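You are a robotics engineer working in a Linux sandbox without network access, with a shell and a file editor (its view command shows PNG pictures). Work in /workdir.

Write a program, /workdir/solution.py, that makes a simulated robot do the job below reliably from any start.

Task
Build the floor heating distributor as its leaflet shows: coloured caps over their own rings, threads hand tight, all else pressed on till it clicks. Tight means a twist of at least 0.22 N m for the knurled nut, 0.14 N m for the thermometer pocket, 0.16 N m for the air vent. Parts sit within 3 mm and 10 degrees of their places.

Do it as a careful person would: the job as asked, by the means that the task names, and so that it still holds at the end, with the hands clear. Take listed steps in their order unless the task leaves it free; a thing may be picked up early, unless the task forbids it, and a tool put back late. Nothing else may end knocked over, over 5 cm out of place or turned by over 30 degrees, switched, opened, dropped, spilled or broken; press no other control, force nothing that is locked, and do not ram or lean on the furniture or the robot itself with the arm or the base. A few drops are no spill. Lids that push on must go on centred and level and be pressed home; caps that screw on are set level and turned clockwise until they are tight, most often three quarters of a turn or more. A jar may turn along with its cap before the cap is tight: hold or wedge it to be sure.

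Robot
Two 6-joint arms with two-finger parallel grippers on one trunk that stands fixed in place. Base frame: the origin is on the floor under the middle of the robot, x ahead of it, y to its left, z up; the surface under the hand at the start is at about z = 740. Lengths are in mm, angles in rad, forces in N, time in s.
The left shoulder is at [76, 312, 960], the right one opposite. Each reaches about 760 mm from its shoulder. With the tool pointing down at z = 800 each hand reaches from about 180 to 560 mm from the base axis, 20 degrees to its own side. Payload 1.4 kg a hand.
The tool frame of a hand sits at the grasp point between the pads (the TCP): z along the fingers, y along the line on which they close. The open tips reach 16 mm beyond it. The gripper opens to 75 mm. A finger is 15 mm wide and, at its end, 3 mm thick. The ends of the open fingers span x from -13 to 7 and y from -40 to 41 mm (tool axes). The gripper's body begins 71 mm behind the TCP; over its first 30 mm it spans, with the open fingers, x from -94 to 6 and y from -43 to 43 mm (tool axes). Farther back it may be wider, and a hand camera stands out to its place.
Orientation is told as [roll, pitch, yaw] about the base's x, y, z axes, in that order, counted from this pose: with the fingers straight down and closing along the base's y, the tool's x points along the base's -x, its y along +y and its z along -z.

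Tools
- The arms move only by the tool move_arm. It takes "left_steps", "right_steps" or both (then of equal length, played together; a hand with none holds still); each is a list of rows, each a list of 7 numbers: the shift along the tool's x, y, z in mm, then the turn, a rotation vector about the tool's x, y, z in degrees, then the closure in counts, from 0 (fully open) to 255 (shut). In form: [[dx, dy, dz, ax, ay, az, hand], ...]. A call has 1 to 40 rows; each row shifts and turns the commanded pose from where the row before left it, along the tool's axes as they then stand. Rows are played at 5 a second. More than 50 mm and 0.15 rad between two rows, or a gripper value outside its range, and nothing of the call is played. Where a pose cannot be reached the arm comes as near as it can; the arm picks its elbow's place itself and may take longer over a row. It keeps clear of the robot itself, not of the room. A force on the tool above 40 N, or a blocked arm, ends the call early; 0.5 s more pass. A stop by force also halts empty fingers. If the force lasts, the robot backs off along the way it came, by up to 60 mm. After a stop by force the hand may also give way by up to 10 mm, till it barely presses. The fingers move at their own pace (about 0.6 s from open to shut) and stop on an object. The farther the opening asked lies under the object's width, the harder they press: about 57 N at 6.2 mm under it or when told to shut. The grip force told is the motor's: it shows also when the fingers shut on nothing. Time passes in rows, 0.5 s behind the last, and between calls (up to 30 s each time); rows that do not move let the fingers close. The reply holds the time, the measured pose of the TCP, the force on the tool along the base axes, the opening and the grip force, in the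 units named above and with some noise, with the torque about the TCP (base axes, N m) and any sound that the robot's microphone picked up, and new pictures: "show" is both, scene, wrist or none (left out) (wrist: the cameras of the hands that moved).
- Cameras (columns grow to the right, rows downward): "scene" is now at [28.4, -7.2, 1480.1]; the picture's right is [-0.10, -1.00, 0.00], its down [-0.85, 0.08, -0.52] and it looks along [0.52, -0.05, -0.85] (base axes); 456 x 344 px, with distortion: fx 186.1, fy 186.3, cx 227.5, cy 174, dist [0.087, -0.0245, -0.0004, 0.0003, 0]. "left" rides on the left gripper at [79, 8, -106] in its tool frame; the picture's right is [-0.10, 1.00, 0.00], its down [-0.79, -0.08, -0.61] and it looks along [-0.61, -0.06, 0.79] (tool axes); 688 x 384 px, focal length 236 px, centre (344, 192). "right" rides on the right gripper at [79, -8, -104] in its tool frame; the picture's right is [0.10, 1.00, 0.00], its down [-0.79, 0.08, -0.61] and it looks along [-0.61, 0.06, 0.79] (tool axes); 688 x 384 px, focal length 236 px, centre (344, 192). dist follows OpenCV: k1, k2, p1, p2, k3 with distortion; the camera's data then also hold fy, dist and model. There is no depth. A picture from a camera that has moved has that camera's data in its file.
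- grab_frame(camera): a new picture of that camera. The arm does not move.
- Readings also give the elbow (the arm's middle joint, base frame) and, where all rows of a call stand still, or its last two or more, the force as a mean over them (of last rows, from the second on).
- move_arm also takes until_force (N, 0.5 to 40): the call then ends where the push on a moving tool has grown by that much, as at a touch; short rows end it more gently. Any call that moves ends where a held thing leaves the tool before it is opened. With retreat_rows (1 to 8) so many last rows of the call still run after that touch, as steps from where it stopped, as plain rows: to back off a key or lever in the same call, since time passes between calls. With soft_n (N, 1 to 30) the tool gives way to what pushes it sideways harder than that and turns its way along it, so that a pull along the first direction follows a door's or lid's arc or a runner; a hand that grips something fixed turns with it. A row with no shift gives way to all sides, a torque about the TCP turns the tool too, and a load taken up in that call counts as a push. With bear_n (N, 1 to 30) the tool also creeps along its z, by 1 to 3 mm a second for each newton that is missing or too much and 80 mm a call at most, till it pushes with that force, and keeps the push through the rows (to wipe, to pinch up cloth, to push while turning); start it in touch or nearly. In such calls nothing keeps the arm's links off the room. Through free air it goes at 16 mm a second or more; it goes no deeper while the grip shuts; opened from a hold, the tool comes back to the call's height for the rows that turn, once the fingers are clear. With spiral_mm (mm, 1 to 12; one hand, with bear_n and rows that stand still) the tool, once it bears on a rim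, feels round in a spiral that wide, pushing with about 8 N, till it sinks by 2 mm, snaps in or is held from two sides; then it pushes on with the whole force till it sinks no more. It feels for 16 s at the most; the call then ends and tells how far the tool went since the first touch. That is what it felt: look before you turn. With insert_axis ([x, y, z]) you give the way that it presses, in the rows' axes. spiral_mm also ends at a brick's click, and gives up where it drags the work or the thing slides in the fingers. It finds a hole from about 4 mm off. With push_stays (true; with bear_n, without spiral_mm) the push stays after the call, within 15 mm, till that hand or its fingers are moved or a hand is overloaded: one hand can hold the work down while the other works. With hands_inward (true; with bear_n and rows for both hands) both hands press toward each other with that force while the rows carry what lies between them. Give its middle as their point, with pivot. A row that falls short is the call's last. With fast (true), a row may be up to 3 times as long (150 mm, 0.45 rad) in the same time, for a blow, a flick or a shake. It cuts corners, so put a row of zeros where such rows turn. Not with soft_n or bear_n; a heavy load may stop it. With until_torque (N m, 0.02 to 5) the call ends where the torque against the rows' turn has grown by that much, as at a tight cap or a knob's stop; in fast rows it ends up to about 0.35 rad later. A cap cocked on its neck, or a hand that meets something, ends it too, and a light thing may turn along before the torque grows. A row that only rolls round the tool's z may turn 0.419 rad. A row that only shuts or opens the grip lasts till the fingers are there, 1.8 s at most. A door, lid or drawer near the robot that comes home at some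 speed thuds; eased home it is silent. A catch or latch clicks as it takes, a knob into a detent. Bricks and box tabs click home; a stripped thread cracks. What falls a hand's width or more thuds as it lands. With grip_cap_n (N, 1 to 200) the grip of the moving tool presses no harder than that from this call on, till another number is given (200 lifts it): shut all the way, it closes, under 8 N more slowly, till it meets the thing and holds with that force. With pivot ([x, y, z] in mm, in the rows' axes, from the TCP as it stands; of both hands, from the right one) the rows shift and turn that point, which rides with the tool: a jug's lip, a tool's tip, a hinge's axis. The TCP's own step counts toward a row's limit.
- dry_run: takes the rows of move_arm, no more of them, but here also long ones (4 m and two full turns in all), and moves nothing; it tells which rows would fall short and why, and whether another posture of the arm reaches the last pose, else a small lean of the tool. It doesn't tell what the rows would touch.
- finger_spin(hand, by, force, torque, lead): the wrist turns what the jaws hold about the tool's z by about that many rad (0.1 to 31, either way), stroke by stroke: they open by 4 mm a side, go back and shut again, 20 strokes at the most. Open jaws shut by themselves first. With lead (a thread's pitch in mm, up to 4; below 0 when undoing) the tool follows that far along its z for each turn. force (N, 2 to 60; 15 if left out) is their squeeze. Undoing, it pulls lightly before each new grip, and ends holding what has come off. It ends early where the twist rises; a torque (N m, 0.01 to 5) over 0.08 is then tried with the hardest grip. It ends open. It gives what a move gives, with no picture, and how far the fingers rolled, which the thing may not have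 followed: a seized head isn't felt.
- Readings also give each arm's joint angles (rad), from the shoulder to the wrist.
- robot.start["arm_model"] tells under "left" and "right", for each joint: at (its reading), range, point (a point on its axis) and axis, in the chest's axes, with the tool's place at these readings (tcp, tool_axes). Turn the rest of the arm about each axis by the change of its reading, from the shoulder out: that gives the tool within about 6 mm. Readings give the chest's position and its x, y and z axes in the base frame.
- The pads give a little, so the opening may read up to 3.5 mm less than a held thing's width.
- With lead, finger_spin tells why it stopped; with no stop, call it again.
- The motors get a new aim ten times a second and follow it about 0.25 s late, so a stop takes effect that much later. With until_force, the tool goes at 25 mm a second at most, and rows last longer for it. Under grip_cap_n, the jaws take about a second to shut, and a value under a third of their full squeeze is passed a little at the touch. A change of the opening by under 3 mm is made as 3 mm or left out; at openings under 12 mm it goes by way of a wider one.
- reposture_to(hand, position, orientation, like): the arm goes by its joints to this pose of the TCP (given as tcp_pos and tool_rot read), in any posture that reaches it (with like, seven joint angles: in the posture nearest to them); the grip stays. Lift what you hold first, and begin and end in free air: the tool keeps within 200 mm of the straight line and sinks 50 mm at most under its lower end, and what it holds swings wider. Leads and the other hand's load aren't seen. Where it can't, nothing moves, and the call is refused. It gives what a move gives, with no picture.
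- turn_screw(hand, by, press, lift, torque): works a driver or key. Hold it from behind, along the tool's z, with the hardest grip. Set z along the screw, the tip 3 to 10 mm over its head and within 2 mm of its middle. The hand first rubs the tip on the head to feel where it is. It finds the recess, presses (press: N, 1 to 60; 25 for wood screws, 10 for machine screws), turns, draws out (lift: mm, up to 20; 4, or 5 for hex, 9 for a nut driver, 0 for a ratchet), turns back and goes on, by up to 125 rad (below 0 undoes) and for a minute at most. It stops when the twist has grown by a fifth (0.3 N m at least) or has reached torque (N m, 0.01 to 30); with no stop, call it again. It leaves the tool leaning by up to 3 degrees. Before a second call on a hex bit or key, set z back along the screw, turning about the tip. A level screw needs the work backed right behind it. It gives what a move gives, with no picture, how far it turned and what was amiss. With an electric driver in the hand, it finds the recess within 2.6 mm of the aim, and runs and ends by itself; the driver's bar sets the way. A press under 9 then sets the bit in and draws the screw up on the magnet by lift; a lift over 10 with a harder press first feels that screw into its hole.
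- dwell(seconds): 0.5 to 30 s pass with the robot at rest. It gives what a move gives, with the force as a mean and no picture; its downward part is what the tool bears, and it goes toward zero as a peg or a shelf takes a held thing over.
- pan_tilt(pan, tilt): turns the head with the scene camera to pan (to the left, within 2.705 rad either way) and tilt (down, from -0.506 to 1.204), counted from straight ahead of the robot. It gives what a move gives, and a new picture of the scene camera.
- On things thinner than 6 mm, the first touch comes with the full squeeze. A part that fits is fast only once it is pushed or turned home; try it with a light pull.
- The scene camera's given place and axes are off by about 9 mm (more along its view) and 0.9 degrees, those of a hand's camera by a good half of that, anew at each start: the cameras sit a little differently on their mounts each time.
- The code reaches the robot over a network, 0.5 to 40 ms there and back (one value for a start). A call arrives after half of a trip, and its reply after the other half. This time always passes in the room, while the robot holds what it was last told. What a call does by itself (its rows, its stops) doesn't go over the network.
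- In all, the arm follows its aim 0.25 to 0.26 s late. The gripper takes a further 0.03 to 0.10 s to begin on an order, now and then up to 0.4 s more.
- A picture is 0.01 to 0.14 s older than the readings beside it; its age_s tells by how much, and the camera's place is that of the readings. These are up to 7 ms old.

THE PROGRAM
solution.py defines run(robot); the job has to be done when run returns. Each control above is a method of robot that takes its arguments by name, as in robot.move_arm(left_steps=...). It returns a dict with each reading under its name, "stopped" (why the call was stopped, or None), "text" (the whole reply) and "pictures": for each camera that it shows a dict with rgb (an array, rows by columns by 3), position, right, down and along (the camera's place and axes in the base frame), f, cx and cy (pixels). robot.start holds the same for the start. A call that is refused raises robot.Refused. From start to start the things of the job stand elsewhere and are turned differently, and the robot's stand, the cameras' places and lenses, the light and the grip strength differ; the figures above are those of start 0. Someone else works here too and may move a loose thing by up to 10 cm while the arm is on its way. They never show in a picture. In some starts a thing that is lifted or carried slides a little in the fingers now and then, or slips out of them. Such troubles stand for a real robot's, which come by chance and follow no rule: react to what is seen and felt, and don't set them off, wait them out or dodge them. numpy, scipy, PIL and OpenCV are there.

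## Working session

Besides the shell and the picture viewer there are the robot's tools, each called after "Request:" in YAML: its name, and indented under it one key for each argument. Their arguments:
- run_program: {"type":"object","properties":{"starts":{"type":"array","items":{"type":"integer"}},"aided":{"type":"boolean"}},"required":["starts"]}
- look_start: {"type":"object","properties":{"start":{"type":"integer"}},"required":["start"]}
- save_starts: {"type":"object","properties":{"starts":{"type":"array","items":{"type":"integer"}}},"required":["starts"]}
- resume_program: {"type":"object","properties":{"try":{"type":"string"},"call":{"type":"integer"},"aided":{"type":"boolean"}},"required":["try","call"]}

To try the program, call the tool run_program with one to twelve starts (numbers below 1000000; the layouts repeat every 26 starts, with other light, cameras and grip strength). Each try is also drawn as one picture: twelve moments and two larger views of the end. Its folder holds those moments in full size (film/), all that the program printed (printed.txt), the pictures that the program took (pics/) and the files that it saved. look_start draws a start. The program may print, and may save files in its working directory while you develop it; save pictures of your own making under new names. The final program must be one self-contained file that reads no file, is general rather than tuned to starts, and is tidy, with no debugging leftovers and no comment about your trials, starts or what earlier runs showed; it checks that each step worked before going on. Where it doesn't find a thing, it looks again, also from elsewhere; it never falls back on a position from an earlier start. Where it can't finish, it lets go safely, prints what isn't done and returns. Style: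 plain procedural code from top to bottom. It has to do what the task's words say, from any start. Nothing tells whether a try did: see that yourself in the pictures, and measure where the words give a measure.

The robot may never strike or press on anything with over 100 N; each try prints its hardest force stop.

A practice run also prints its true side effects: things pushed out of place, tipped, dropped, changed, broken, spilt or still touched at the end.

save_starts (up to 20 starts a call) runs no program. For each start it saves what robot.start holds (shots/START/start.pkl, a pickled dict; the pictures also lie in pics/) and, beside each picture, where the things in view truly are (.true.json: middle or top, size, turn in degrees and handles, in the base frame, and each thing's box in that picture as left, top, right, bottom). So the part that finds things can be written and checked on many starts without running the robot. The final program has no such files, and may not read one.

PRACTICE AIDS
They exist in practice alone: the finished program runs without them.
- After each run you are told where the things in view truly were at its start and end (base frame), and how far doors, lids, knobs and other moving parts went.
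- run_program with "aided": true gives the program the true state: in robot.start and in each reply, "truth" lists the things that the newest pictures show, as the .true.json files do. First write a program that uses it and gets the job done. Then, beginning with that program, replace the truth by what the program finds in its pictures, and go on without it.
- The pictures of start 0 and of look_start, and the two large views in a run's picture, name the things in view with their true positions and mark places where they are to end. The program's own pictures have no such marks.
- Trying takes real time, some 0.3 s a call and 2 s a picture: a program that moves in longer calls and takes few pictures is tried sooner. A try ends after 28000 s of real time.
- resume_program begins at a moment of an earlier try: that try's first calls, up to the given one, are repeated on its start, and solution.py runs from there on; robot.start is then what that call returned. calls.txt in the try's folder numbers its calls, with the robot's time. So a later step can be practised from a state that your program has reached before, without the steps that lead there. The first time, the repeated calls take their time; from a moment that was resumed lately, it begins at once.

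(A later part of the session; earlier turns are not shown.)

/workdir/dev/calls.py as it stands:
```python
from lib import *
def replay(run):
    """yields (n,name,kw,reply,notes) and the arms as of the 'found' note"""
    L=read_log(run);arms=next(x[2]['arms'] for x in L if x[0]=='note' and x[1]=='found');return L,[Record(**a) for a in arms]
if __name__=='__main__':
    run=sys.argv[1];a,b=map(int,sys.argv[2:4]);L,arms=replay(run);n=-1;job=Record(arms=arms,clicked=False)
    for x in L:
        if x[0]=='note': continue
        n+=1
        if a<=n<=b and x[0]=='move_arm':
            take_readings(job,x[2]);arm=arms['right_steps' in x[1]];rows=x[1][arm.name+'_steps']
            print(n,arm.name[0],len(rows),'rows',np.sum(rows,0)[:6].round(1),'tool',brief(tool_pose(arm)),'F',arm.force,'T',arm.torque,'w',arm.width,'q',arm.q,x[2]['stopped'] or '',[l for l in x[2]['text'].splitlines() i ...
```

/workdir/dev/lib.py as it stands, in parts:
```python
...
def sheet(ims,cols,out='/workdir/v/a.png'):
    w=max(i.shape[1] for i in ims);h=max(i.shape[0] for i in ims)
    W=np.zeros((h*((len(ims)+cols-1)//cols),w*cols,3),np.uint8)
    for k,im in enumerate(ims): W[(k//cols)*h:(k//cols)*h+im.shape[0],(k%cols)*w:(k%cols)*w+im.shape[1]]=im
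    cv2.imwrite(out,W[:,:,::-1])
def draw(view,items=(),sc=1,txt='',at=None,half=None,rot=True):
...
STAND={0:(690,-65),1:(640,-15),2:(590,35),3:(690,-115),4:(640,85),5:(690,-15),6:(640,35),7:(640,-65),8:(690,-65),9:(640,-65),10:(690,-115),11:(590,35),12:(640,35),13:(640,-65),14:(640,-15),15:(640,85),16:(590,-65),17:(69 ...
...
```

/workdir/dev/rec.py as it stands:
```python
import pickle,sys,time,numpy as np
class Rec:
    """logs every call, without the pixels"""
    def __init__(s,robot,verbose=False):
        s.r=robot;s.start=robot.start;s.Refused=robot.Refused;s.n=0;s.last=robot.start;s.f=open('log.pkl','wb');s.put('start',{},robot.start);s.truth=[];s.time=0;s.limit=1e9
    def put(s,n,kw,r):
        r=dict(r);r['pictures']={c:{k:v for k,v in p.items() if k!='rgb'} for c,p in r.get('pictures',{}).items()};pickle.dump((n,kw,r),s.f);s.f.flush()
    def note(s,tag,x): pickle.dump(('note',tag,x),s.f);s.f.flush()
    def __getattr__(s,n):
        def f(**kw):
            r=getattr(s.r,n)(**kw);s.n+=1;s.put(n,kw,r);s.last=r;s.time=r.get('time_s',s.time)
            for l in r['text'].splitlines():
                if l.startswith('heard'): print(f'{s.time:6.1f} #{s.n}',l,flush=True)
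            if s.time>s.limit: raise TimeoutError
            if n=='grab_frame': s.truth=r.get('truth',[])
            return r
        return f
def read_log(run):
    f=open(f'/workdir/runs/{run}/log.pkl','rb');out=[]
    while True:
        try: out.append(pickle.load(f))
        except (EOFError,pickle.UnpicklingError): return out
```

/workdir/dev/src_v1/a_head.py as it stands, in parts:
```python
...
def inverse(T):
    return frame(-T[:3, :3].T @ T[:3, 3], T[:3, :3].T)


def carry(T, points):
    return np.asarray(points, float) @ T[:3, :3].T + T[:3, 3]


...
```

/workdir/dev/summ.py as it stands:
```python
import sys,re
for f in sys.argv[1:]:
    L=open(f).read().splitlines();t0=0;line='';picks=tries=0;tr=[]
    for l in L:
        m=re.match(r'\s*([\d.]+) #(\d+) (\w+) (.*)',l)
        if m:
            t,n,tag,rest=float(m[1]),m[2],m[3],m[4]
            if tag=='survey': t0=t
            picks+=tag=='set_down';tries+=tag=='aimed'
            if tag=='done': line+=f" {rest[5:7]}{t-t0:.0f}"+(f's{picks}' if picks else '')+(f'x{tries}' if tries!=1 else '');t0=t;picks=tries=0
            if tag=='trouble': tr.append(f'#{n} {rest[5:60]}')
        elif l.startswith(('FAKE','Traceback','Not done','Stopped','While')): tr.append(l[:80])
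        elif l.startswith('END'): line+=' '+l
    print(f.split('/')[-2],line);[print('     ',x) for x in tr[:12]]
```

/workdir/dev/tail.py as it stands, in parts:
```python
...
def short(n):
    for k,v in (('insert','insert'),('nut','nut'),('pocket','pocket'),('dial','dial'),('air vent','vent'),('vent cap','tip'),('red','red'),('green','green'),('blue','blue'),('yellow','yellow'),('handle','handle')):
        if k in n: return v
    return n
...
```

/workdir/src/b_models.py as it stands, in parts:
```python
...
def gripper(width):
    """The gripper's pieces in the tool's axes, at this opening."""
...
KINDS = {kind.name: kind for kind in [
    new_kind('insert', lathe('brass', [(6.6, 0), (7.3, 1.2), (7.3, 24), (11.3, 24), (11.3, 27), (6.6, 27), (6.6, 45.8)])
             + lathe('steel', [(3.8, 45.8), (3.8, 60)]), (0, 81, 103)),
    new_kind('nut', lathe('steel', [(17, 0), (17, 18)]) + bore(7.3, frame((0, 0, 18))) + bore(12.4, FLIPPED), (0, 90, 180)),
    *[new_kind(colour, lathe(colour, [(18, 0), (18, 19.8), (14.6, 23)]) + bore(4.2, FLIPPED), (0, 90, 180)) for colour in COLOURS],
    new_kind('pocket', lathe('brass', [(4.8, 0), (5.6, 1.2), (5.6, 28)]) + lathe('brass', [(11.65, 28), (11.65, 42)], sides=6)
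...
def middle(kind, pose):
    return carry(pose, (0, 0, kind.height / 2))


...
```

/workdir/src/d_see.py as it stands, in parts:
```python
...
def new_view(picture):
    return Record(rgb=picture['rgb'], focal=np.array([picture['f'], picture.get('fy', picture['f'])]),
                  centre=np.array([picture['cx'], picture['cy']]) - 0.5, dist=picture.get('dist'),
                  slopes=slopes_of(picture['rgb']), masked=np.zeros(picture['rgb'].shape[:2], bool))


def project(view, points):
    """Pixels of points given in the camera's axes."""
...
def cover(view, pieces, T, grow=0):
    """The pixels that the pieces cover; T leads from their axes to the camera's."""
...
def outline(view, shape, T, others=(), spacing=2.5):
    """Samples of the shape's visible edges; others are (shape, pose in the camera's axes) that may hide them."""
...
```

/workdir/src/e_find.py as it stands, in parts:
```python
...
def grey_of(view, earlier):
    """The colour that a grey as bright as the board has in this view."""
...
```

```bash
cd /workdir; python3 dev/summ.py runs/018_*/out.txt; cut -c1-230 runs/018_start14/out.txt | sed -n '20,200p' | grep -n -A40 "handle" | sed -n 1,90p
```

```text
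018_start0  ve256s1 END 625.4 real 1890 cpu 51
      #72 the fingers are held up
      #237 the part does not go in
      #242 stopped in row 2 (right hand): the force on the tool pa
      #247 stopped in row 2 (right hand): the force on the tool pa
      #252 stopped in row 2 (right hand): the force on the tool pa
      #257 stopped in row 2 (right hand): the force on the tool pa
      #262 stopped in row 2 (right hand): the force on the tool pa
      #267 stopped in row 2 (right hand): the force on the tool pa
      #286 the part is not seen clearly
      #296 the part is not seen clearly
      #306 the part is not seen clearly
      #316 the part is not seen clearly
018_start1  in57 in34 nu158 re40x2 END 360.3 real 1533 cpu 37
018_start12  ve295 ti197s2x11 END 620.7 real 2103 cpu 78
      #242 the part does not go in
      #261 stopped in row 1 (right hand): the force on the tool pa
      Traceback (most recent call last):
018_start14  po232s1 di67x5 ha194s3x4 END 561.0 real 1941 cpu 58
      #204 stopped in row 12 (right hand): the held thing left the
      #232 the part is not where it was
      #247 the fingers are held up
018_start18  ve173 ti74x3 ha125s4 END 440.2 real 1530 cpu 46
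      #191 the fingers are held up
018_start19  po245s1 di41 ha128s2x6 END 484.4 real 1775 cpu 50
      #202 the fingers are held up
018_start2  po181 di50x3 ha89s1 END 388.0 real 1578 cpu 43
      #170 stopped in row 1 (left hand): the force on the tool pas
018_start3  po238s1 di79s1 ha82s2 END 468.9 real 1829 cpu 51
018_start4  in56 in34 nu180x4 re30 END 371.6 real 1488 cpu 39
018_start5  in60 in37 nu195s1 re35 END 398.6 real 1552 cpu 45
018_start7  ve165 ti39x2 ha159s2 END 434.6 real 1421 cpu 42
      #159 stopped in row 5 (left hand): the held thing left the t
      #193 the fingers are held up
018_start9  in72 in44 nu169 re41 END 398.4 real 1569 cpu 42
1:    handle [-193.2 -239.     0.2]t90h-140 0.67
2-  63.6 #48 grasp kind=pocket arm=left cost=1.50 awkward=0.15 makeshift=False tool=[ -8.4 348.8  20.7]t154h39 width=24.00 pose=[-32.3 330.4  11.8]t88h38
3-  97.8 #50 see_again kind=pocket own=0.72 mark=0.72 was=[-32.3 330.4  11.8]t88h38 pose=[-32.8 332.2  11.4]t89h34 sunk=-0.38 TRUE-EST=[-0.5 -1.   1.2] t90 y124.0
4- 102.2 #54 close_on miss=[-0.81  0.27 -0.27 -0.    0.   -0.  ]
5- 104.9 #57 see_hold kind=pocket mark=0.74 loose=0.74 slid=False pose=[-33.2 332.4  46.8]t89h34 d=[ 1.21 -0.04  0.34] a=0.9 TRUE-EST=[-2.2 -1.1  1. ] t90 y124.0
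6- 104.9 #57 deliver seat=inf place=1.37
7- 104.9 #57 set_down kind=pocket pose=[-313.2  336.4   -3.9]t75h75
8- 110.2 #59 see_hold kind=pocket mark=0.60 loose=0.61 slid=False pose=[-315.1  335.1   20.7]t76h75 d=[ 0.21 -0.28  0.02] a=0.2 TRUE-EST=[-0.1 -1.7 -0.9] t76 y165.0
9- 116.2 #65 see_again kind=pocket own=0.68 mark=0.68 was=[-313.7  337.8   -3.9]t75h75 pose=[-313.4  336.3   -3.6]t75h75 sunk=0.30 TRUE-EST=[-0.9 -1.9  0.2] t76 y165.0
10- 116.2 #65 grasp kind=pocket arm=left cost=0.31 awkward=0.03 makeshift=False tool=[-302.5  376.9   13.6]t141h-105 width=24.00 pose=[-313.4  336.3   -3.9]t75h75
11- 121.4 #67 see_again kind=pocket own=0.66 mark=0.66 was=[-313.4  336.3   -3.9]t75h75 pose=[-313.9  335.1   -3.7]t75h75 sunk=0.25 TRUE-EST=[-0.3 -0.8  0.4] t76 y165.0
12- 125.6 #71 close_on miss=[-0.8  -0.7  -0.83 -0.   -0.   -0.  ]
13- 128.2 #74 see_hold kind=pocket mark=0.80 loose=0.81 slid=False pose=[-312.3  335.7   33.5]t76h75 d=[ 0.45 -0.29  0.14] a=0.8 TRUE-EST=[-0.1 -0.3 -0.6] t76 y165.0
14- 128.2 #74 deliver seat=0.05 place=inf
15- 128.2 #74 put_in kind=pocket arm=left tool=[ -5.4 157.   77.5]t143h-16
16- 135.1 #76 see_hold kind=pocket mark=0.83 loose=0.84 slid=False pose=[ -1.6 154.3  68. ]t0h14 d=[ 0.23 -0.03 -0.19] a=0.1 TRUE-EST=[-0.5 -0.3 -0. ] t0 y76.0
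17- 138.0 #79 aimed along=-1 across=0 mouth=[  0.  155.   55.4] foot=[ -1.24 154.84  58.15]
18- 139.7 #80 feel height=49.40 foot=[-0.29  0.3  49.61] force=[ 2.4 -0.8 -1.2]
19- 141.0 #81 feel height=43.40 foot=[-0.    1.19 47.01] force=[ 2.8 -2.3  5.4]
20- 145.9 #83 wriggle was=[ -0.   156.19  47.01] foot=[  0.25 155.98  32.36]
21- 148.5 #86 check_seat kind=pocket mark=1.12 off=[ 0.6  -0.1   4.35  0.    0.    0.27] TRUE-EST=[0.  0.  5.6] t0 y76.0
22- 148.5 #86 stroke arm=left start=20.00 end=-40.00 tool=[ -7.9 155.   75. ]t144h0 gain=0.00
23- 150.3 #88 check_seat kind=pocket mark=1.12 off=[ 0.53 -0.14  4.43  0.    0.    0.28] TRUE-EST=[0.  0.  5.6] t0 y76.0
24- 155.1 #92 close_on miss=[ 0.83  0.29  0.69  0.   -0.    0.01]
25- 158.5 #94 turned total=29.23 twist=0.09 stop=False width=25.80 pad=[ -1.19 157.86  66.52] force=[-2.9 -0.2 -0.6]
26- 165.6 #96 turned total=89.45 twist=0.05 stop=False width=25.50 pad=[ -0.24 157.04  67.57] force=[-2.7  0.1  2.5]
27- 172.3 #98 turned total=148.79 twist=0.03 stop=False width=25.10 pad=[ -0.61 156.86  67.87] force=[-2.  -0.5  1.5]
28- 179.5 #100 turned total=209.12 twist=0.06 stop=False width=25.80 pad=[ -0.14 156.72  67.08] force=[-1.5 -0.3  0.1]
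29- 186.3 #102 turned total=269.10 twist=0.03 stop=False width=25.50 pad=[ -0.72 157.65  66.14] force=[-2.2  0.3  0.4]
30- 193.1 #104 turned total=328.87 twist=0.10 stop=False width=25.10 pad=[ -0.57 156.89  68.03] force=[-1.  -0.1  1.1]
31- 200.6 #106 turned total=388.53 twist=0.05 stop=False width=25.80 pad=[ -0.49 157.13  67.32] force=[-3.4  0.2  0.2]
32- 207.8 #108 turned total=448.16 twist=0.02 stop=False width=25.50 pad=[ -0.58 156.58  67.32] force=[-2.3  0.4 -0.5]
33- 215.4 #110 turned total=508.61 twist=0.10 stop=False width=25.10 pad=[  0.38 156.78  66.77] force=[-3.2 -1.  -0.2]
34- 222.6 #112 turned total=568.91 twist=-0.00 stop=False width=25.80 pad=[  0.28 156.06  67.87] force=[ 7.5 -1.7  3. ]
35- 229.8 #114 turned total=628.32 twist=0.07 stop=False width=25.50 pad=[ -0.49 156.58  65.73] force=[-1.8  0.   0.4]
36- 236.3 #116 turned total=688.46 twist=0.04 stop=False width=25.10 pad=[ -1.03 156.4   67.3 ] force=[-1.5 -0.3 -0.3]
37- 243.4 #118 turned total=749.00 twist=0.09 stop=False width=25.80 pad=[ -0.28 156.66  68.25] force=[-3.  -1.3  0.7]
38- 250.9 #120 turned total=808.90 twist=0.04 stop=False width=25.50 pad=[ -0.05 156.78  67.62] force=[-1.9 -0.9 -0.8]
39- 257.6 #122 turned total=868.97 twist=0.10 stop=False width=25.10 pad=[  0.21 156.86  67.17] force=[ 2.9 -0.9  0.7]
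40- 264.9 #124 turned total=928.92 twist=0.09 stop=False width=25.80 pad=[  0.02 156.69  67.34] force=[-1.8 -1.   0.1]
41- 272.5 #126 turned total=989.28 twist=0.06 stop=False width=25.50 pad=[ -0.14 157.16  66.9 ] force=[-5.2 -0.4  0.6]
--
84: 362.4 #193 grasp kind=handle arm=right cost=2.26 awkward=0.37 makeshift=False tool=[-211.5 -254.     7.4]t132h39 width=59.40 pose=[-193.2 -239.     0.2]t90h-140
85: 373.5 #196 see_again kind=handle own=0.72 mark=0.72 was=[-193.2 -239.     0.2]t90h-140 pose=[-192.1 -238.9    0.5]t92h-141 sunk=0.23
86- 377.9 #200 close_on miss=[-0.79 -0.51  0.5   0.   -0.   -0.  ]
87: 381.0 #203 see_hold kind=handle mark=0.61 loose=0.63 slid=False pose=[-193.3 -237.7   40.1]t92h-141 d=[-0.85  0.24 -0.29] a=0.3
88- 381.0 #203 deliver seat=inf place=1.70
89: 381.0 #203 set_down kind=handle pose=[-308. -168.   -9.]t0h-165
90- 384.3 #204 heard: thud
91:handle: stopped in row 12 (right hand): the held thing left the tool; the commanded pose is now the measured one.
92- 384.3 #204 trouble text=stopped in row 12 (right hand): the held thing left the tool; the commanded pose is now the measured one
93- 396.7 #212 search place=[-258.55 -221.57   10.  ] views=3 missing=[]
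94: 396.7 #212 grasp kind=handle arm=right cost=2.70 awkward=0.00 makeshift=False tool=[-223.8 -179.9   14.2]t174h23 width=20.20 pose=[-206.5 -157.9    2.5]t90h-68
95: 405.0 #214 see_again kind=handle own=0.71 mark=0.71 was=[-206.5 -157.9    2.5]t90h-68 pose=[-206.7 -157.8    2. ]t90h-68 sunk=-0.50
96- 409.3 #218 close_on miss=[0.36 0.34 0.61 0.   0.   0.  ]
97: 412.0 #221 see_hold kind=handle mark=0.62 loose=0.65 slid=False pose=[-205.9 -158.2   40.4]t88h-67 d=[-0.18 -0.34  0.32] a=2.0
98- 412.0 #221 deliver seat=inf place=2.57
99: 412.0 #221 set_down kind=handle pose=[-308.    85.6   -0.2]t90h60
100: 418.6 #223 see_hold kind=handle mark=0.63 loose=0.64 slid=False pose=[-309.2   84.4   26.7]t93h60 d=[ 0.05  0.59 -0.1 ] a=2.6
101: 425.2 #229 see_again kind=handle own=0.68 mark=0.68 was=[-308.3   85.4   -0.2]t90h60 pose=[-311.6   86.8    0.1]t90h60 sunk=0.26
102: 425.2 #229 grasp kind=handle arm=left cost=1.33 awkward=0.19 makeshift=False tool=[-301.6  104.4   10.1]t144h-120 width=59.40 pose=[-311.6   86.8   -0.2]t90h60
103: 437.5 #232 see_again kind=handle own=0.01 mark=0.01 was=[-311.6   86.8   -0.2]t90h60 pose=[-309.4   86.6   -0.2]t90h67 sunk=-0.01
104:handle: the part is not where it was.
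105- 437.5 #232 trouble text=the part is not where it was
106- 451.5 #240 search place=[-305.65   97.25   10.  ] views=3 missing=[]
107: 451.5 #240 grasp kind=handle arm=left cost=1.87 awkward=0.65 makeshift=False tool=[-246.5  112.6   10.7]t150h-124 width=59.40 pose=[-257.6   97.    -0.2]t90h54
108: 460.8 #242 see_again kind=handle own=0.66 mark=0.66 was=[-257.6   97.    -0.2]t90h54 pose=[-258.2   97.6   -0.1]t90h54 sunk=0.10
109- 466.0 #247 close_on miss=[ 3.76 -0.14 -4.   -0.    0.03 -0.02]
110:handle: the fingers are held up.
111- 466.0 #247 trouble text=the fingers are held up
112: 468.5 #249 grasp kind=handle arm=left cost=2.55 awkward=0.13 makeshift=False tool=[-249.6  109.9   11.7]t179h-60 width=59.40 pose=[-258.2   97.6   -0.2]t90h54
113: 477.0 #251 see_again kind=handle own=0.71 mark=0.71 was=[-258.2   97.6   -0.2]t90h54 pose=[-258.    97.1   -0.4]t91h54 sunk=-0.20
114- 481.4 #255 close_on miss=[ 0.08 -0.49 -0.48 -0.   -0.   -0.  ]
115: 484.5 #258 see_hold kind=handle mark=0.67 loose=0.69 slid=False pose=[-259.3   97.6   37.9]t91h53 d=[ 0.04 -0.45  0.47] a=0.8
116- 484.5 #258 deliver seat=inf place=2.30
117: 484.5 #258 set_down kind=handle pose=[-307.1  280.4   -0.2]t90h75
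118: 488.9 #260 see_hold kind=handle mark=0.70 loose=0.59 slid=False pose=[-306.8  279.6   23.3]t90h75 d=[-0.03 -0.08  0.08] a=0.6
119: 495.1 #266 see_again kind=handle own=0.73 mark=0.73 was=[-308.7  280.7   -0.2]t90h75 pose=[-309.1  280.8    0.1]t90h76 sunk=0.32
120: 495.1 #266 grasp kind=handle arm=left cost=1.42 awkward=0.20 makeshift=False tool=[-303.8  301.5    9.3]t138h-104 width=59.40 pose=[-309.1  280.8   -0.2]t90h76
121: 501.9 #268 see_again kind=handle own=0.80 mark=0.80 was=[-309.1  280.8   -0.2]t90h76 pose=[-308.7  281.4    0.2]t91h76 sunk=0.40
122- 507.1 #273 close_on miss=[ 1.44  0.56 -2.16 -0.    0.01 -0.  ]
123: 510.3 #276 see_hold kind=handle mark=0.80 loose=0.81 slid=False pose=[-308.1  281.6   32.9]t92h76 d=[ 0.53 -0.69  0.84] a=1.7
124- 510.3 #276 deliver seat=0.83 place=inf
125: 510.3 #276 put_in kind=handle arm=left tool=[-13.6 218.3  80.9]t128h2
126: 517.2 #278 see_hold kind=handle mark=0.72 loose=0.76 slid=False pose=[ -2.  219.7  80.6]t1h-4 d=[-0.17  0.15 -0.36] a=0.5
127- 520.2 #281 aimed along=-1 across=0 mouth=[  0.  218.   69.2] foot=[ -0.03 218.02  72.35]
128- 521.9 #282 feel height=63.20 foot=[-0.05 -0.14 67.66] force=[-7.6  0.1  9.9]
129: 524.0 #285 see_hold kind=handle mark=0.71 loose=0.75 slid=False pose=[ -1.5 217.8  78. ]t1h-39 d=[ 0.09  0.03 -0.2 ] a=0.3
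130- 526.9 #288 aimed along=-1 across=0 mouth=[  0.  218.   69.2] foot=[ -1.21 218.15  71.99]
131- 528.6 #289 feel height=63.20 foot=[-0.24  0.41 66.9 ] force=[-8.1  0.6  8.7]
```

```bash
cd /workdir; ls runs/018_start14 runs/018_start14/film; cat runs/018_start14/printed.txt | head -20; cd dev; python3 calls.py 018_start14 196 206 | cut -c1-330; python3 calls.py 018_start7 148 162 | cut -c1-330; grep -n "handle" ../runs/018_start7/out.txt | cut -c1-220
```

```text
runs/018_start14:
calls.txt
film
film.png
log.pkl
out.txt
pics
printed.txt
solution.py

runs/018_start14/film:
00_0s.png
01_25s.png
02_45s.png
03_103s.png
04_135s.png
05_172s.png
06_204s.png
07_258s.png
08_321s.png
09_397s.png
10_468s.png
11_561s.png
197 r 1 rows [ 7.   0.3  6.   0.5 -1.4  0.4] tool [-210.8 -254.9   39.1]t130h39 F [0.6 0.1 1.2] T [-0.04  0.05  0.  ] w 74.9 q [-0.11  0.39  2.47 -0.41  1.   -0.56]  ["right joints allow a turn about the tool's z of: [2.793, -1.396]"]
198 r 4 rows [14.  -0.1 11.5 -0.   0.   0. ] tool [-210.8 -254.    21.9]t130h39 F [-0.5  0.8  1.3] T [-0.01  0.03 -0.01] w 74.9 q [-0.11  0.46  2.47 -0.49  1.   -0.56]  ["right joints allow a turn about the tool's z of: [2.793, -1.396]"]
199 r 3 rows [ 8.   0.4  6.2 -0.   0.   0. ] tool [-210.5 -253.3   12.1]t130h39 F [ 0.6 -0.5  2.5] T [-0.02  0.01  0.01] w 74.9 q [-0.1   0.51  2.47 -0.54  1.   -0.56]  ["right joints allow a turn about the tool's z of: [2.793, -1.396]"]
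200 r 2 rows [ 4.7  0.2  3.  -0.   0.   0. ] tool [-210.7 -253.6    6.5]t130h39 F [ 0.  -0.2  2.4] T [ 0.    0.02 -0.02] w 74.9 q [-0.1   0.53  2.47 -0.56  1.   -0.56]  ["right joints allow a turn about the tool's z of: [2.793, -1.396]"]
201 r 2 rows [0. 0. 0. 0. 0. 0.] tool [-211.3 -253.6    5.8]t130h39 F [ 0.1 -0.4 -0.3] T [ 0.    0.02 -0.01] w 59.3 q [-0.1   0.53  2.47 -0.56  1.   -0.56]  ["right joints allow a turn about the tool's z of: [2.793, -1.396]"]
202 r 5 rows [-31.    0.2 -25.6   0.   -0.   -0. ] tool [-212.2 -252.7   44.9]t130h39 F [ 0.2  0.4 -1.6] T [-0.01 -0.01  0.02] w 59.3 q [-0.1   0.36  2.47 -0.38  1.   -0.56]  ["right joints allow a turn about the tool's z of: [2.793, -1.396]"]
204 r 37 rows [-44.2  69.4   8.9   5.2  22.2 153.8] tool [-258.7 -221.6  128.3]t135h47 F [ 2.1 -0.1 -1.2] T [0.02 0.02 0.02] w 0.0 q [-0.11  0.06  2.35  0.19  0.96  0.08] stopped in row 12 (right hand): the held thing left the tool; the commanded pose is now the measured one ["right joints allow a turn about the tool's z of: [2.
205 r 2 rows [0. 0. 0. 0. 0. 0.] tool [-258.7 -221.7  128.2]t135h47 F [-0.5  0.9 -0.1] T [-0.02  0.01 -0.05] w 73.3 q [-0.11  0.07  2.35  0.19  0.96  0.07]  ["right joints allow a turn about the tool's z of: [2.094, -2.269]"]
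206 r 5 rows [-19.2  21.4 -28.1   0.   -0.   -0. ] tool [-259.  -222.5  167.2]t135h47 F [ 1.1  1.1 -1.6] T [-0.02 -0.04 -0.06] w 73.3 q [-0.11 -0.02  2.26  0.37  0.96  0.07]  ["right joints allow a turn about the tool's z of: [2.094, -2.269]"]
148 r 5 rows [ 26.8   0.8 -29.3  -0.   -0.   -0. ] tool [-339.4 -137.8   52. ]t138h89 F [ 1.4 -0.5 -1.4] T [-0.05  0.01 -0.01] w 73.2 q [-0.19  0.48  2.44  0.39  0.84  1.31]  ["right joints allow a turn about the tool's z of: [0.698, -3.665]"]
150 r 23 rows [ -50.3 -157.4 -257.6   24.6  -23.7  -91.6] tool [-389.9 -418.   228.4]t179h47 F [ 0.3  0.7 -0.6] T [ 0.03 -0.02  0.02] w 73.2 q [-0.66  0.1   1.73  1.32  1.57 -0.66]  ["right joints allow a turn about the tool's z of: [2.967, -1.396]"]
151 l 37 rows [-465.9 -564.8  316.3   29.1  -41.    72.3] tool [-338.1 -127.6   50.2]t143h-82 F [-0.3  0.5  0.7] T [ 0.01 -0.04 -0.03] w 75.0 q [ 1.08  0.83  1.44  0.22  1.35 -0.24]  ["left joints allow a turn about the tool's z of: [1.745, -2.269]"]
153 l 1 rows [ 4.  -0.6  7.5  0.3 -0.8  0.3] tool [-338.6 -129.    42.2]t142h-83 F [-0.4  0.   1.8] T [0.05 0.   0.01] w 75.0 q [ 1.08  0.84  1.47  0.17  1.33 -0.25]  ["left joints allow a turn about the tool's z of: [1.745, -2.269]"]
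154 l 4 rows [11.4  0.4 13.9  0.  -0.  -0. ] tool [-338.5 -128.3   24.8]t142h-83 F [ 0.1 -0.3  0.7] T [0.03 0.   0.04] w 75.0 q [ 1.08  0.87  1.49  0.12  1.33 -0.25]  ["left joints allow a turn about the tool's z of: [1.745, -2.269]"]
155 l 3 rows [ 5.7 -0.1  6.9  0.  -0.  -0. ] tool [-339.7 -127.9   15.3]t142h-83 F [0.4 0.2 0.7] T [ 0.01 -0.01  0.02] w 75.0 q [ 1.08  0.89  1.49  0.09  1.33 -0.25]  ["left joints allow a turn about the tool's z of: [1.745, -2.269]"]
156 l 2 rows [ 2.8  0.5  3.8 -0.  -0.   0. ] tool [-339.3 -127.5    9.3]t142h-83 F [-2.1  1.8  1.6] T [ 0.08 -0.01  0.06] w 75.0 q [ 1.08  0.9   1.49  0.08  1.33 -0.24]  ["left joints allow a turn about the tool's z of: [1.745, -2.269]"]
157 l 2 rows [-0.9  0.2 -0.4 -0.  -0.   0. ] tool [-338.4 -128.3   10.7]t142h-83 F [-1.5  1.3  0.2] T [-0.03 -0.01 -0.01] w 75.0 q [ 1.08  0.9   1.49  0.08  1.33 -0.24]  ["left joints allow a turn about the tool's z of: [1.745, -2.269]"]
158 l 2 rows [0. 0. 0. 0. 0. 0.] tool [-338.9 -128.5   10.7]t142h-83 F [-0.5  0.  -0.4] T [0.02 0.03 0.01] w 59.1 q [ 1.08  0.9   1.49  0.08  1.33 -0.25]  ["left joints allow a turn about the tool's z of: [1.745, -2.269]"]
159 l 5 rows [-25.2  -0.8 -30.9  -0.    0.   -0. ] tool [-338.3 -128.9   49.6]t142h-83 F [-0.2  2.   0.2] T [-0.02  0.    0.04] w 0.0 q [ 1.08  0.83  1.46  0.19  1.33 -0.25] stopped in row 5 (left hand): the held thing left the tool; the commanded pose is now the measured one ["left joints allow a turn about the tool's z of: [1.
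160 l 2 rows [0. 0. 0. 0. 0. 0.] tool [-338.  -128.5   49.4]t142h-83 F [0.6 0.4 0.2] T [0.   0.03 0.01] w 73.2 q [ 1.08  0.83  1.46  0.19  1.33 -0.25]  ["left joints allow a turn about the tool's z of: [1.745, -2.269]"]
161 l 5 rows [-25.2  -0.8 -30.8  -0.    0.   -0. ] tool [-337.6 -128.2   87.6]t142h-83 F [-0.1 -0.5 -1.3] T [-0.07  0.    0.01] w 73.2 q [ 1.07  0.76  1.41  0.3   1.32 -0.25]  ["left joints allow a turn about the tool's z of: [1.745, -2.269]"]
162 l 33 rows [ 515.6  541.3 -318.1  -29.3   42.   -72.4] tool [-388.5  542.9  230.6]t179h-141 F [0.9 0.2 1.5] T [ 0.01 -0.02  0.05] w 73.2 q [-0.65  0.09  1.73  1.32  1.57 -0.65]  ["left joints allow a turn about the tool's z of: [1.396, -2.967]"]
20:    handle [-162.2 -269.9    0.8]t91h-173 0.73
71: 270.1 #132 grasp kind=handle arm=right cost=2.24 awkward=0.66 makeshift=False tool=[-185.7 -272.7    7.9]t131h7 width=59.40 pose=[-162.2 -269.9    0.8]t91h-173
72: 276.8 #134 see_again kind=handle own=0.67 mark=0.67 was=[-162.2 -269.9    0.8]t91h-173 pose=[-161.1 -269.7    0.2]t90h-172 sunk=-0.62 TRUE-EST=[-2.  -0.8 -0.1] t90 y-83.0
74: 284.8 #141 see_hold kind=handle mark=0.66 loose=0.60 slid=True pose=[-160.7 -269.1   40. ]t91h-175 d=[-0.98  0.52 -0.27] a=3.3 TRUE-EST=[-1.3  0.1 -0.8] t90 y-83.0
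76: 284.8 #141 set_down kind=handle pose=[-338. -130.   -9.]t0h-83
77: 292.3 #143 see_hold kind=handle mark=0.63 loose=0.60 slid=False pose=[-336.9 -129.    16. ]t2h-153 d=[0.36 0.66 0.25] a=2.1 TRUE-EST=[-1.6  0.2  2. ] t3 y179.0
78: 299.1 #149 see_again kind=handle own=0.62 mark=0.62 was=[-336.5 -130.5   -9. ]t0h-83 pose=[-337.7 -132.5   -9.3]t1h98 sunk=-0.36 TRUE-EST=[-0.3  0.3  0.3] t0 y-173.0
79: 299.1 #149 grasp kind=handle arm=left cost=0.47 awkward=0.09 makeshift=False tool=[-338.5 -126.1   11.6]t143h-83 width=59.40 pose=[-337.7 -132.5   -9. ]t1h98
80: 312.8 #152 see_again kind=handle own=0.80 mark=0.80 was=[-337.7 -132.5   -9. ]t1h98 pose=[-337.7 -134.9   -9.6]t2h103 sunk=-0.65 TRUE-EST=[-0.2  2.5  0.6] t0 y-173.0
82:handle: stopped in row 5 (left hand): the held thing left the tool; the commanded pose is now the measured one.
85: 341.7 #168 grasp kind=handle arm=right cost=2.11 awkward=0.01 makeshift=False tool=[-320.8 -107.6   12.1]t180h71 width=59.40 pose=[-320.8 -120.6    0. ]t90h90
86: 350.7 #170 see_again kind=handle own=0.62 mark=0.62 was=[-320.8 -120.6    0. ]t90h90 pose=[-320.5 -120.2   -0.4]t90h90 sunk=-0.44 TRUE-EST=[-0.5 -0.8  0.4] t90 y180.0
88: 358.5 #177 see_hold kind=handle mark=0.71 loose=0.75 slid=False pose=[-321.1 -119.2   38.8]t90h91 d=[-1.98  0.52  0.12] a=1.0 TRUE-EST=[ 0.2 -0.8  0.2] t90 y180.0
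90: 358.5 #177 set_down kind=handle pose=[-314.5   41.5   -0.2]t90h45
91: 363.1 #179 see_hold kind=handle mark=0.65 loose=0.68 slid=False pose=[-312.7   41.4   25.2]t89h46 d=[ 0.11  0.04 -0.42] a=0.5 TRUE-EST=[-0.7 -1.  -0.3] t90 y135.0
92: 369.9 #185 see_again kind=handle own=0.43 mark=0.43 was=[-314.7   41.7   -0.2]t90h45 pose=[-314.4   40.8   -0.3]t90h44 sunk=-0.14 TRUE-EST=[-0.3 -0.1  0.3] t90 y134.0
93: 369.9 #185 grasp kind=handle arm=left cost=0.95 awkward=0.19 makeshift=False tool=[-299.    55.5    9.4]t138h-136 width=59.40 pose=[-314.4   40.8   -0.2]t90h44
94: 381.6 #188 see_again kind=handle own=0.75 mark=0.75 was=[-314.4   40.8   -0.2]t90h44 pose=[-314.9   40.8   -0.4]t91h44 sunk=-0.17 TRUE-EST=[ 0.3 -0.1  0.5] t90 y134.0
96:handle: the fingers are held up.
98: 389.7 #195 grasp kind=handle arm=left cost=1.46 awkward=0.20 makeshift=False tool=[-301.1   54.1   10.5]t149h-136 width=59.40 pose=[-314.9   40.8   -0.2]t91h44
99: 391.5 #197 see_again kind=handle own=0.80 mark=0.80 was=[-314.9   40.8   -0.2]t91h44 pose=[-315.7   40.4   -0.4]t91h44 sunk=-0.25 TRUE-EST=[1.1 0.3 0.6] t90 y134.0
101: 399.2 #204 see_hold kind=handle mark=0.80 loose=0.81 slid=False pose=[-316.2   40.6   37.5]t91h44 d=[-0.58  0.12  0.71] a=0.3 TRUE-EST=[0.6 0.1 0.7] t90 y134.0
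103: 399.2 #204 put_in kind=handle arm=left tool=[-11.8 217.9  78.4]t120h-0
104: 406.0 #206 see_hold kind=handle mark=0.79 loose=0.79 slid=False pose=[ -2.2 217.4  81.7]t1h-4 d=[ 0.58  0.02 -0.84] a=0.5 TRUE-EST=[-1.  -0.4  0.3] t1 y90.0
117: 429.5 #223 check_seat kind=handle mark=0.78 off=[ 0.4  -0.07  0.27 -0.   -0.   -0.01] TRUE-EST=[-1.   0.   0.6] t0 y89.0
118: 429.5 #223 done kind=handle
```

```bash
cd /workdir; grep -l "left the tool" runs/*/out.txt runs/*/printed.txt runs/*/calls.txt 2>/dev/null; grep -h "slid=True" runs/018_*/out.txt | cut -c1-200; for f in runs/018_*/out.txt; do echo $f $(grep -c "close_on" $f) $(grep -c "grasp kind=handle.*59.4" $f); done; ls runs | awk -F_ '{print $1}' | uniq -c | tr '\n' ' '
```

```text
runs/018_start14/out.txt
runs/018_start7/out.txt
 331.7 #166 see_hold kind=tip mark=0.45 loose=0.61 slid=True pose=[-163.   -80.3   38.4]t15h27 d=[ 2.4  -0.56 -2.92] a=15.2 TRUE-EST=[ 3.2  1.3 -0.1] t0 y174.0
 443.2 #270 see_hold kind=tip mark=0.48 loose=0.56 slid=True pose=[-155.6  -74.9   24.3]t12h16 d=[-3.23  1.02  3.95] a=12.5 TRUE-EST=[-1.  -0.5 -0.2] t15 y171.0
 372.6 #150 see_hold kind=tip mark=0.51 loose=0.62 slid=True pose=[-184.5 -187.4   44.8]t176h-174 d=[-2.74  0.19  4.7 ] a=4.0 TRUE-EST=[-5.  -2.6  1.2] t180 y30.0
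 415.9 #171 see_hold kind=tip mark=0.69 loose=0.79 slid=True pose=[   0.5 -154.4  123.6]t4h24 d=[-0.14 -0.18  1.49] a=3.5 TRUE-EST=[-2.9 -0.9 -0.6] t180 y79.0
 607.0 #317 see_hold kind=handle mark=0.71 loose=0.74 slid=True pose=[ -0.2 218.4  78.9]t1h167 d=[ 1.91 -0.05  2.38] a=0.8 TRUE-EST=[-0.6 -0.5  1.1] t1 y-89.0
 332.4 #169 see_hold kind=handle mark=0.62 loose=0.70 slid=True pose=[-274.7 -206.7   16.7]t4h88 d=[ 0.42 -0.31 -1.02] a=3.6 TRUE-EST=[-0.3  0.   1.3] t1 y180.0
 342.4 #172 see_hold kind=handle mark=0.64 loose=0.63 slid=True pose=[-254.5 -257.5   16.6]t5h106 d=[-0.16 -0.23 -0.25] a=5.8 TRUE-EST=[-0.2 -0.6  0.4] t3 y15.0
 352.2 #175 see_hold kind=handle mark=0.70 loose=0.71 slid=True pose=[-274.4 -206.7   16.8]t7h89 d=[0.21 0.11 0.29] a=7.3 TRUE-EST=[0.4 0.2 1.3] t3 y-178.0
 369.3 #184 see_hold kind=handle mark=0.60 loose=0.65 slid=True pose=[-192.4 -168.3   41.1]t94h-68 d=[-0.99 -1.57 -0.88] a=3.9
 375.6 #186 see_hold kind=handle mark=0.68 loose=0.71 slid=True pose=[-316.8  210.7   22.6]t87h48 d=[0.81 2.37 0.93] a=4.4
 314.0 #153 see_hold kind=handle mark=0.79 loose=0.87 slid=True pose=[-196.2 -146.5   32.8]t89h22 d=[-2.16  0.65  4.53] a=1.3
 400.9 #198 see_hold kind=handle mark=0.48 loose=0.54 slid=True pose=[-168.6 -198.4   45.6]t127h-169 d=[ 0.7  -0.19  0.53] a=5.6
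 405.5 #200 see_hold kind=handle mark=0.66 loose=0.71 slid=True pose=[-288.2   11.9   23.3]t85h-163 d=[-1.57  0.44  0.83] a=6.0
 284.8 #141 see_hold kind=handle mark=0.66 loose=0.60 slid=True pose=[-160.7 -269.1   40. ]t91h-175 d=[-0.98  0.52 -0.27] a=3.3 TRUE-EST=[-1.3  0.1 -0.8] t90 y-83.0
runs/018_start0/out.txt 5 0
runs/018_start1/out.txt 5 0
runs/018_start12/out.txt 8 2
runs/018_start14/out.txt 9 5
runs/018_start18/out.txt 7 3
runs/018_start19/out.txt 7 2
runs/018_start2/out.txt 6 3
runs/018_start3/out.txt 7 2
runs/018_start4/out.txt 5 0
runs/018_start5/out.txt 6 0
runs/018_start7/out.txt 8 5
runs/018_start9/out.txt 5 0
      4 007       1 008      12 009       1 010       1 011       1 012       1 013       1 014       1 015      11 016      12 017      12 018 
```

```bash
cd /workdir/dev; cat > p1.py <<'EOF'
from lib import *
from PIL import Image
ims=[]
for run,n,c in (('018_start7',152,'left'),('018_start14',203,'right'),('018_start14',276,'left'),('018_start7',204,'left')):
    f=f'/workdir/runs/{run}/pics/{n+1:03d}_{c}.png'
    if not os.path.exists(f): f=f'/workdir/runs/{run}/pics/{n:03d}_{c}.png'
    im=np.array(Image.open(f).convert('RGB'));ims.append(draw(im,sc=3,txt=f'{run} {n}',at=(344,215),half=(110,75)))
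sheet(ims,2)
EOF
python3 p1.py
```

```text
Traceback (most recent call last):
  File "/workdir/dev/p1.py", line 7, in <module>
    im=np.array(Image.open(f).convert('RGB'));ims.append(draw(im,sc=3,txt=f'{run} {n}',at=(344,215),half=(110,75)))
                ~~~~~~~~~~^^^
FileNotFoundError: [Errno 2] No such file or directory: '/workdir/runs/018_start7/pics/152_left.png'
```

View /workdir/v/a.png

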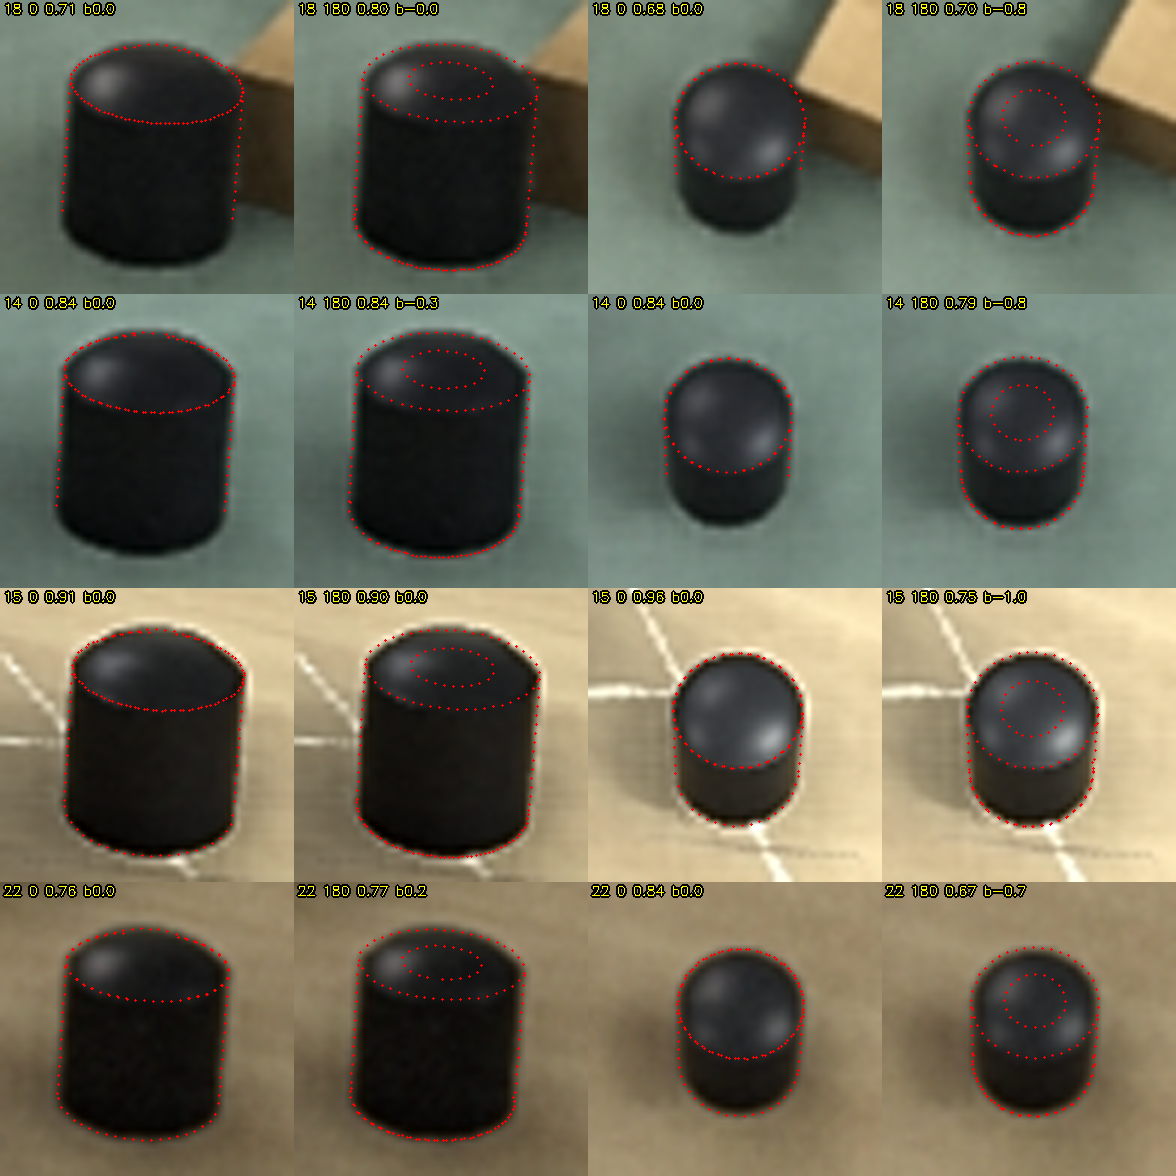

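```bash
cd /workdir; ls runs/018_start7/pics | grep png | tr '\n' ' '; echo; ls runs/018_start0/pics | grep png | tr '\n' ' '; grep -n "grab" runs/018_start7/calls.txt | tail -30 | cut -c1-100 | tr '\n' ';'
```

```text
000_left.png 000_right.png 000_scene.png 005_left.png 007_left.png 009_left.png 012_left.png 014_left.png 016_left.png 019_left.png 021_left.png 024_left.png 026_left.png 028_left.png 032_right.png 035_right.png 037_right.png 039_right.png 042_right.png 044_right.png 046_right.png 049_right.png 051_right.png 053_right.png 056_right.png 060_right.png 068_right.png 070_right.png 080_right.png 082_right.png 125_right.png 128_right.png 135_right.png 137_right.png 145_right.png 159_right.png 162_right.png 169_right.png 172_right.png 178_right.png 182_left.png 195_right.png 197_right.png 199_right.png 202_right.png 209_right.png 211_right.png 218_right.png 221_left.png 231_left.png 238_left.png 240_left.png 258_left.png 
000_left.png 000_right.png 000_scene.png 005_left.png 007_left.png 009_left.png 012_left.png 014_left.png 016_left.png 019_left.png 021_left.png 024_left.png 026_left.png 028_left.png 032_right.png 035_right.png 037_right.png 039_right.png 042_right.png 044_right.png 046_right.png 049_right.png 051_right.png 053_right.png 056_right.png 060_right.png 068_right.png 071_right.png 078_right.png 081_right.png 091_right.png 099_right.png 102_right.png 111_right.png 113_right.png 186_right.png 188_right.png 196_right.png 198_right.png 205_right.png 213_right.png 220_right.png 227_right.png 235_right.png 242_right.png 249_right.png 257_right.png 264_right.png 274_right.png 279_right.png 284_right.png 289_right.png 295_right.png 300_right.png 305_right.png 307_right.png 314_right.png 316_right.png 318_right.png 320_right.png 323_right.png 327_right.png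 329_right.png 331_right.png 334_right.png 338_right.png 340_right.png 342_right.png 345_right.png 349_right.png 351_right.png 353_right.png 356_right.png 360_right.png 362_right.png 364_right.png 367_right.png 45:45 60.4 s grab_frame;47:47 62.2 s grab_frame;50:50 92.5 s grab_frame;57:57 99.6 s grab_frame;59:59 102.8 s grab_frame;67:67 111.8 s grab_frame;69:69 115.0 s grab_frame;101:101 231.0 s grab_frame;103:103 235.2 s grab_frame;110:110 242.5 s grab_frame;112:112 246.7 s grab_frame;119:119 253.9 s grab_frame;132:132 270.2 s grab_frame;134:134 276.8 s grab_frame;141:141 284.8 s grab_frame;143:143 292.3 s grab_frame;149:149 299.2 s grab_frame;152:152 312.8 s grab_frame;164:164 335.0 s grab_frame;166:166 337.9 s grab_frame;168:168 341.8 s grab_frame;170:170 350.8 s grab_frame;177:177 358.6 s grab_frame;179:179 363.1 s grab_frame;185:185 370.0 s grab_frame;188:188 381.6 s grab_frame;197:197 391.5 s grab_frame;204:204 399.2 s grab_frame;206:206 406.1 s grab_frame;223:223 429.5 s grab_frame;
```

```bash
cd /workdir/dev; cat >> lib.py <<'EOF'
def looks(run):
    """call number -> Record(view as the program had it, notes that followed, truth)"""
    from PIL import Image
    L=read_log(run);files=[f for f in sorted(glob.glob(f'/workdir/runs/{run}/pics/*.png'),key=lambda f:int(os.path.basename(f).split('_')[0])) if not os.path.basename(f).startswith('000')]
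    n=-1;k=0;out={};last=None
    for x in L:
        if x[0]=='note':
            if last is not None and x[2]['call']==last.n: last.notes.append((x[1],x[2]))
            continue
        n+=1
        if x[0]=='grab_frame' and k<len(files):
            last=out[n]=Record(n=n,file=files[k],pic=x[2]['pictures'][x[1]['camera']],notes=[],truth=x[2].get('truth',[]),cam=x[1]['camera'],run=run);k+=1
    return out
def view_of(l):
    from PIL import Image
    note=next(v for t,v in l.notes if t=='look');v=new_view(dict(l.pic,rgb=np.array(Image.open(l.file).convert('RGB'))))
    v.masked=cover(v,gripper(note['width']),inverse(note['mount']),3);v.camera=note['tool']@note['mount'];v.tool=note['tool'];v.mount=note['mount'];v.width=note['width']
    v.grey=grey_of(v,np.float32([5,5,5]));return v
def true_of(l,name):
    off=np.r_[STAND[int(l.run.split('start')[1])%26],749]
    return [(np.array(t['centre'])-off,t.get('tilt'),t.get('yaw'),t) for t in l.truth if short(t['name'])==name]
def show(l,v,kind,poses,sc=5,half=45,txt=''):
    at=project(v,carry(inverse(v.camera),middle(kind,poses[0])))
    return draw(v,[(outline(Record(**{**vars(v),'masked':v.masked*False}),kind.shape,inverse(v.camera)@P).uv,c) for P,c in zip(poses,((255,0,0),(0,255,255),(255,255,0)))],sc,f'{l.run[4:]} #{l.n} '+txt,at,half)
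EOF
cat > p1.py <<'EOF'
from lib import *
ims=[]
for run,n in (('018_start7',152),('018_start14',203),('018_start14',276),('018_start7',204)):
    l=looks(run)[n];v=view_of(l);P=next(x['pose'] for t,x in l.notes if t in('see_hold','see_again'))
    ims.append(show(l,v,KINDS['handle'],[P],sc=3,half=(105,75)))
sheet(ims,2)
EOF
python3 p1.py
```

```text
(no output)
```

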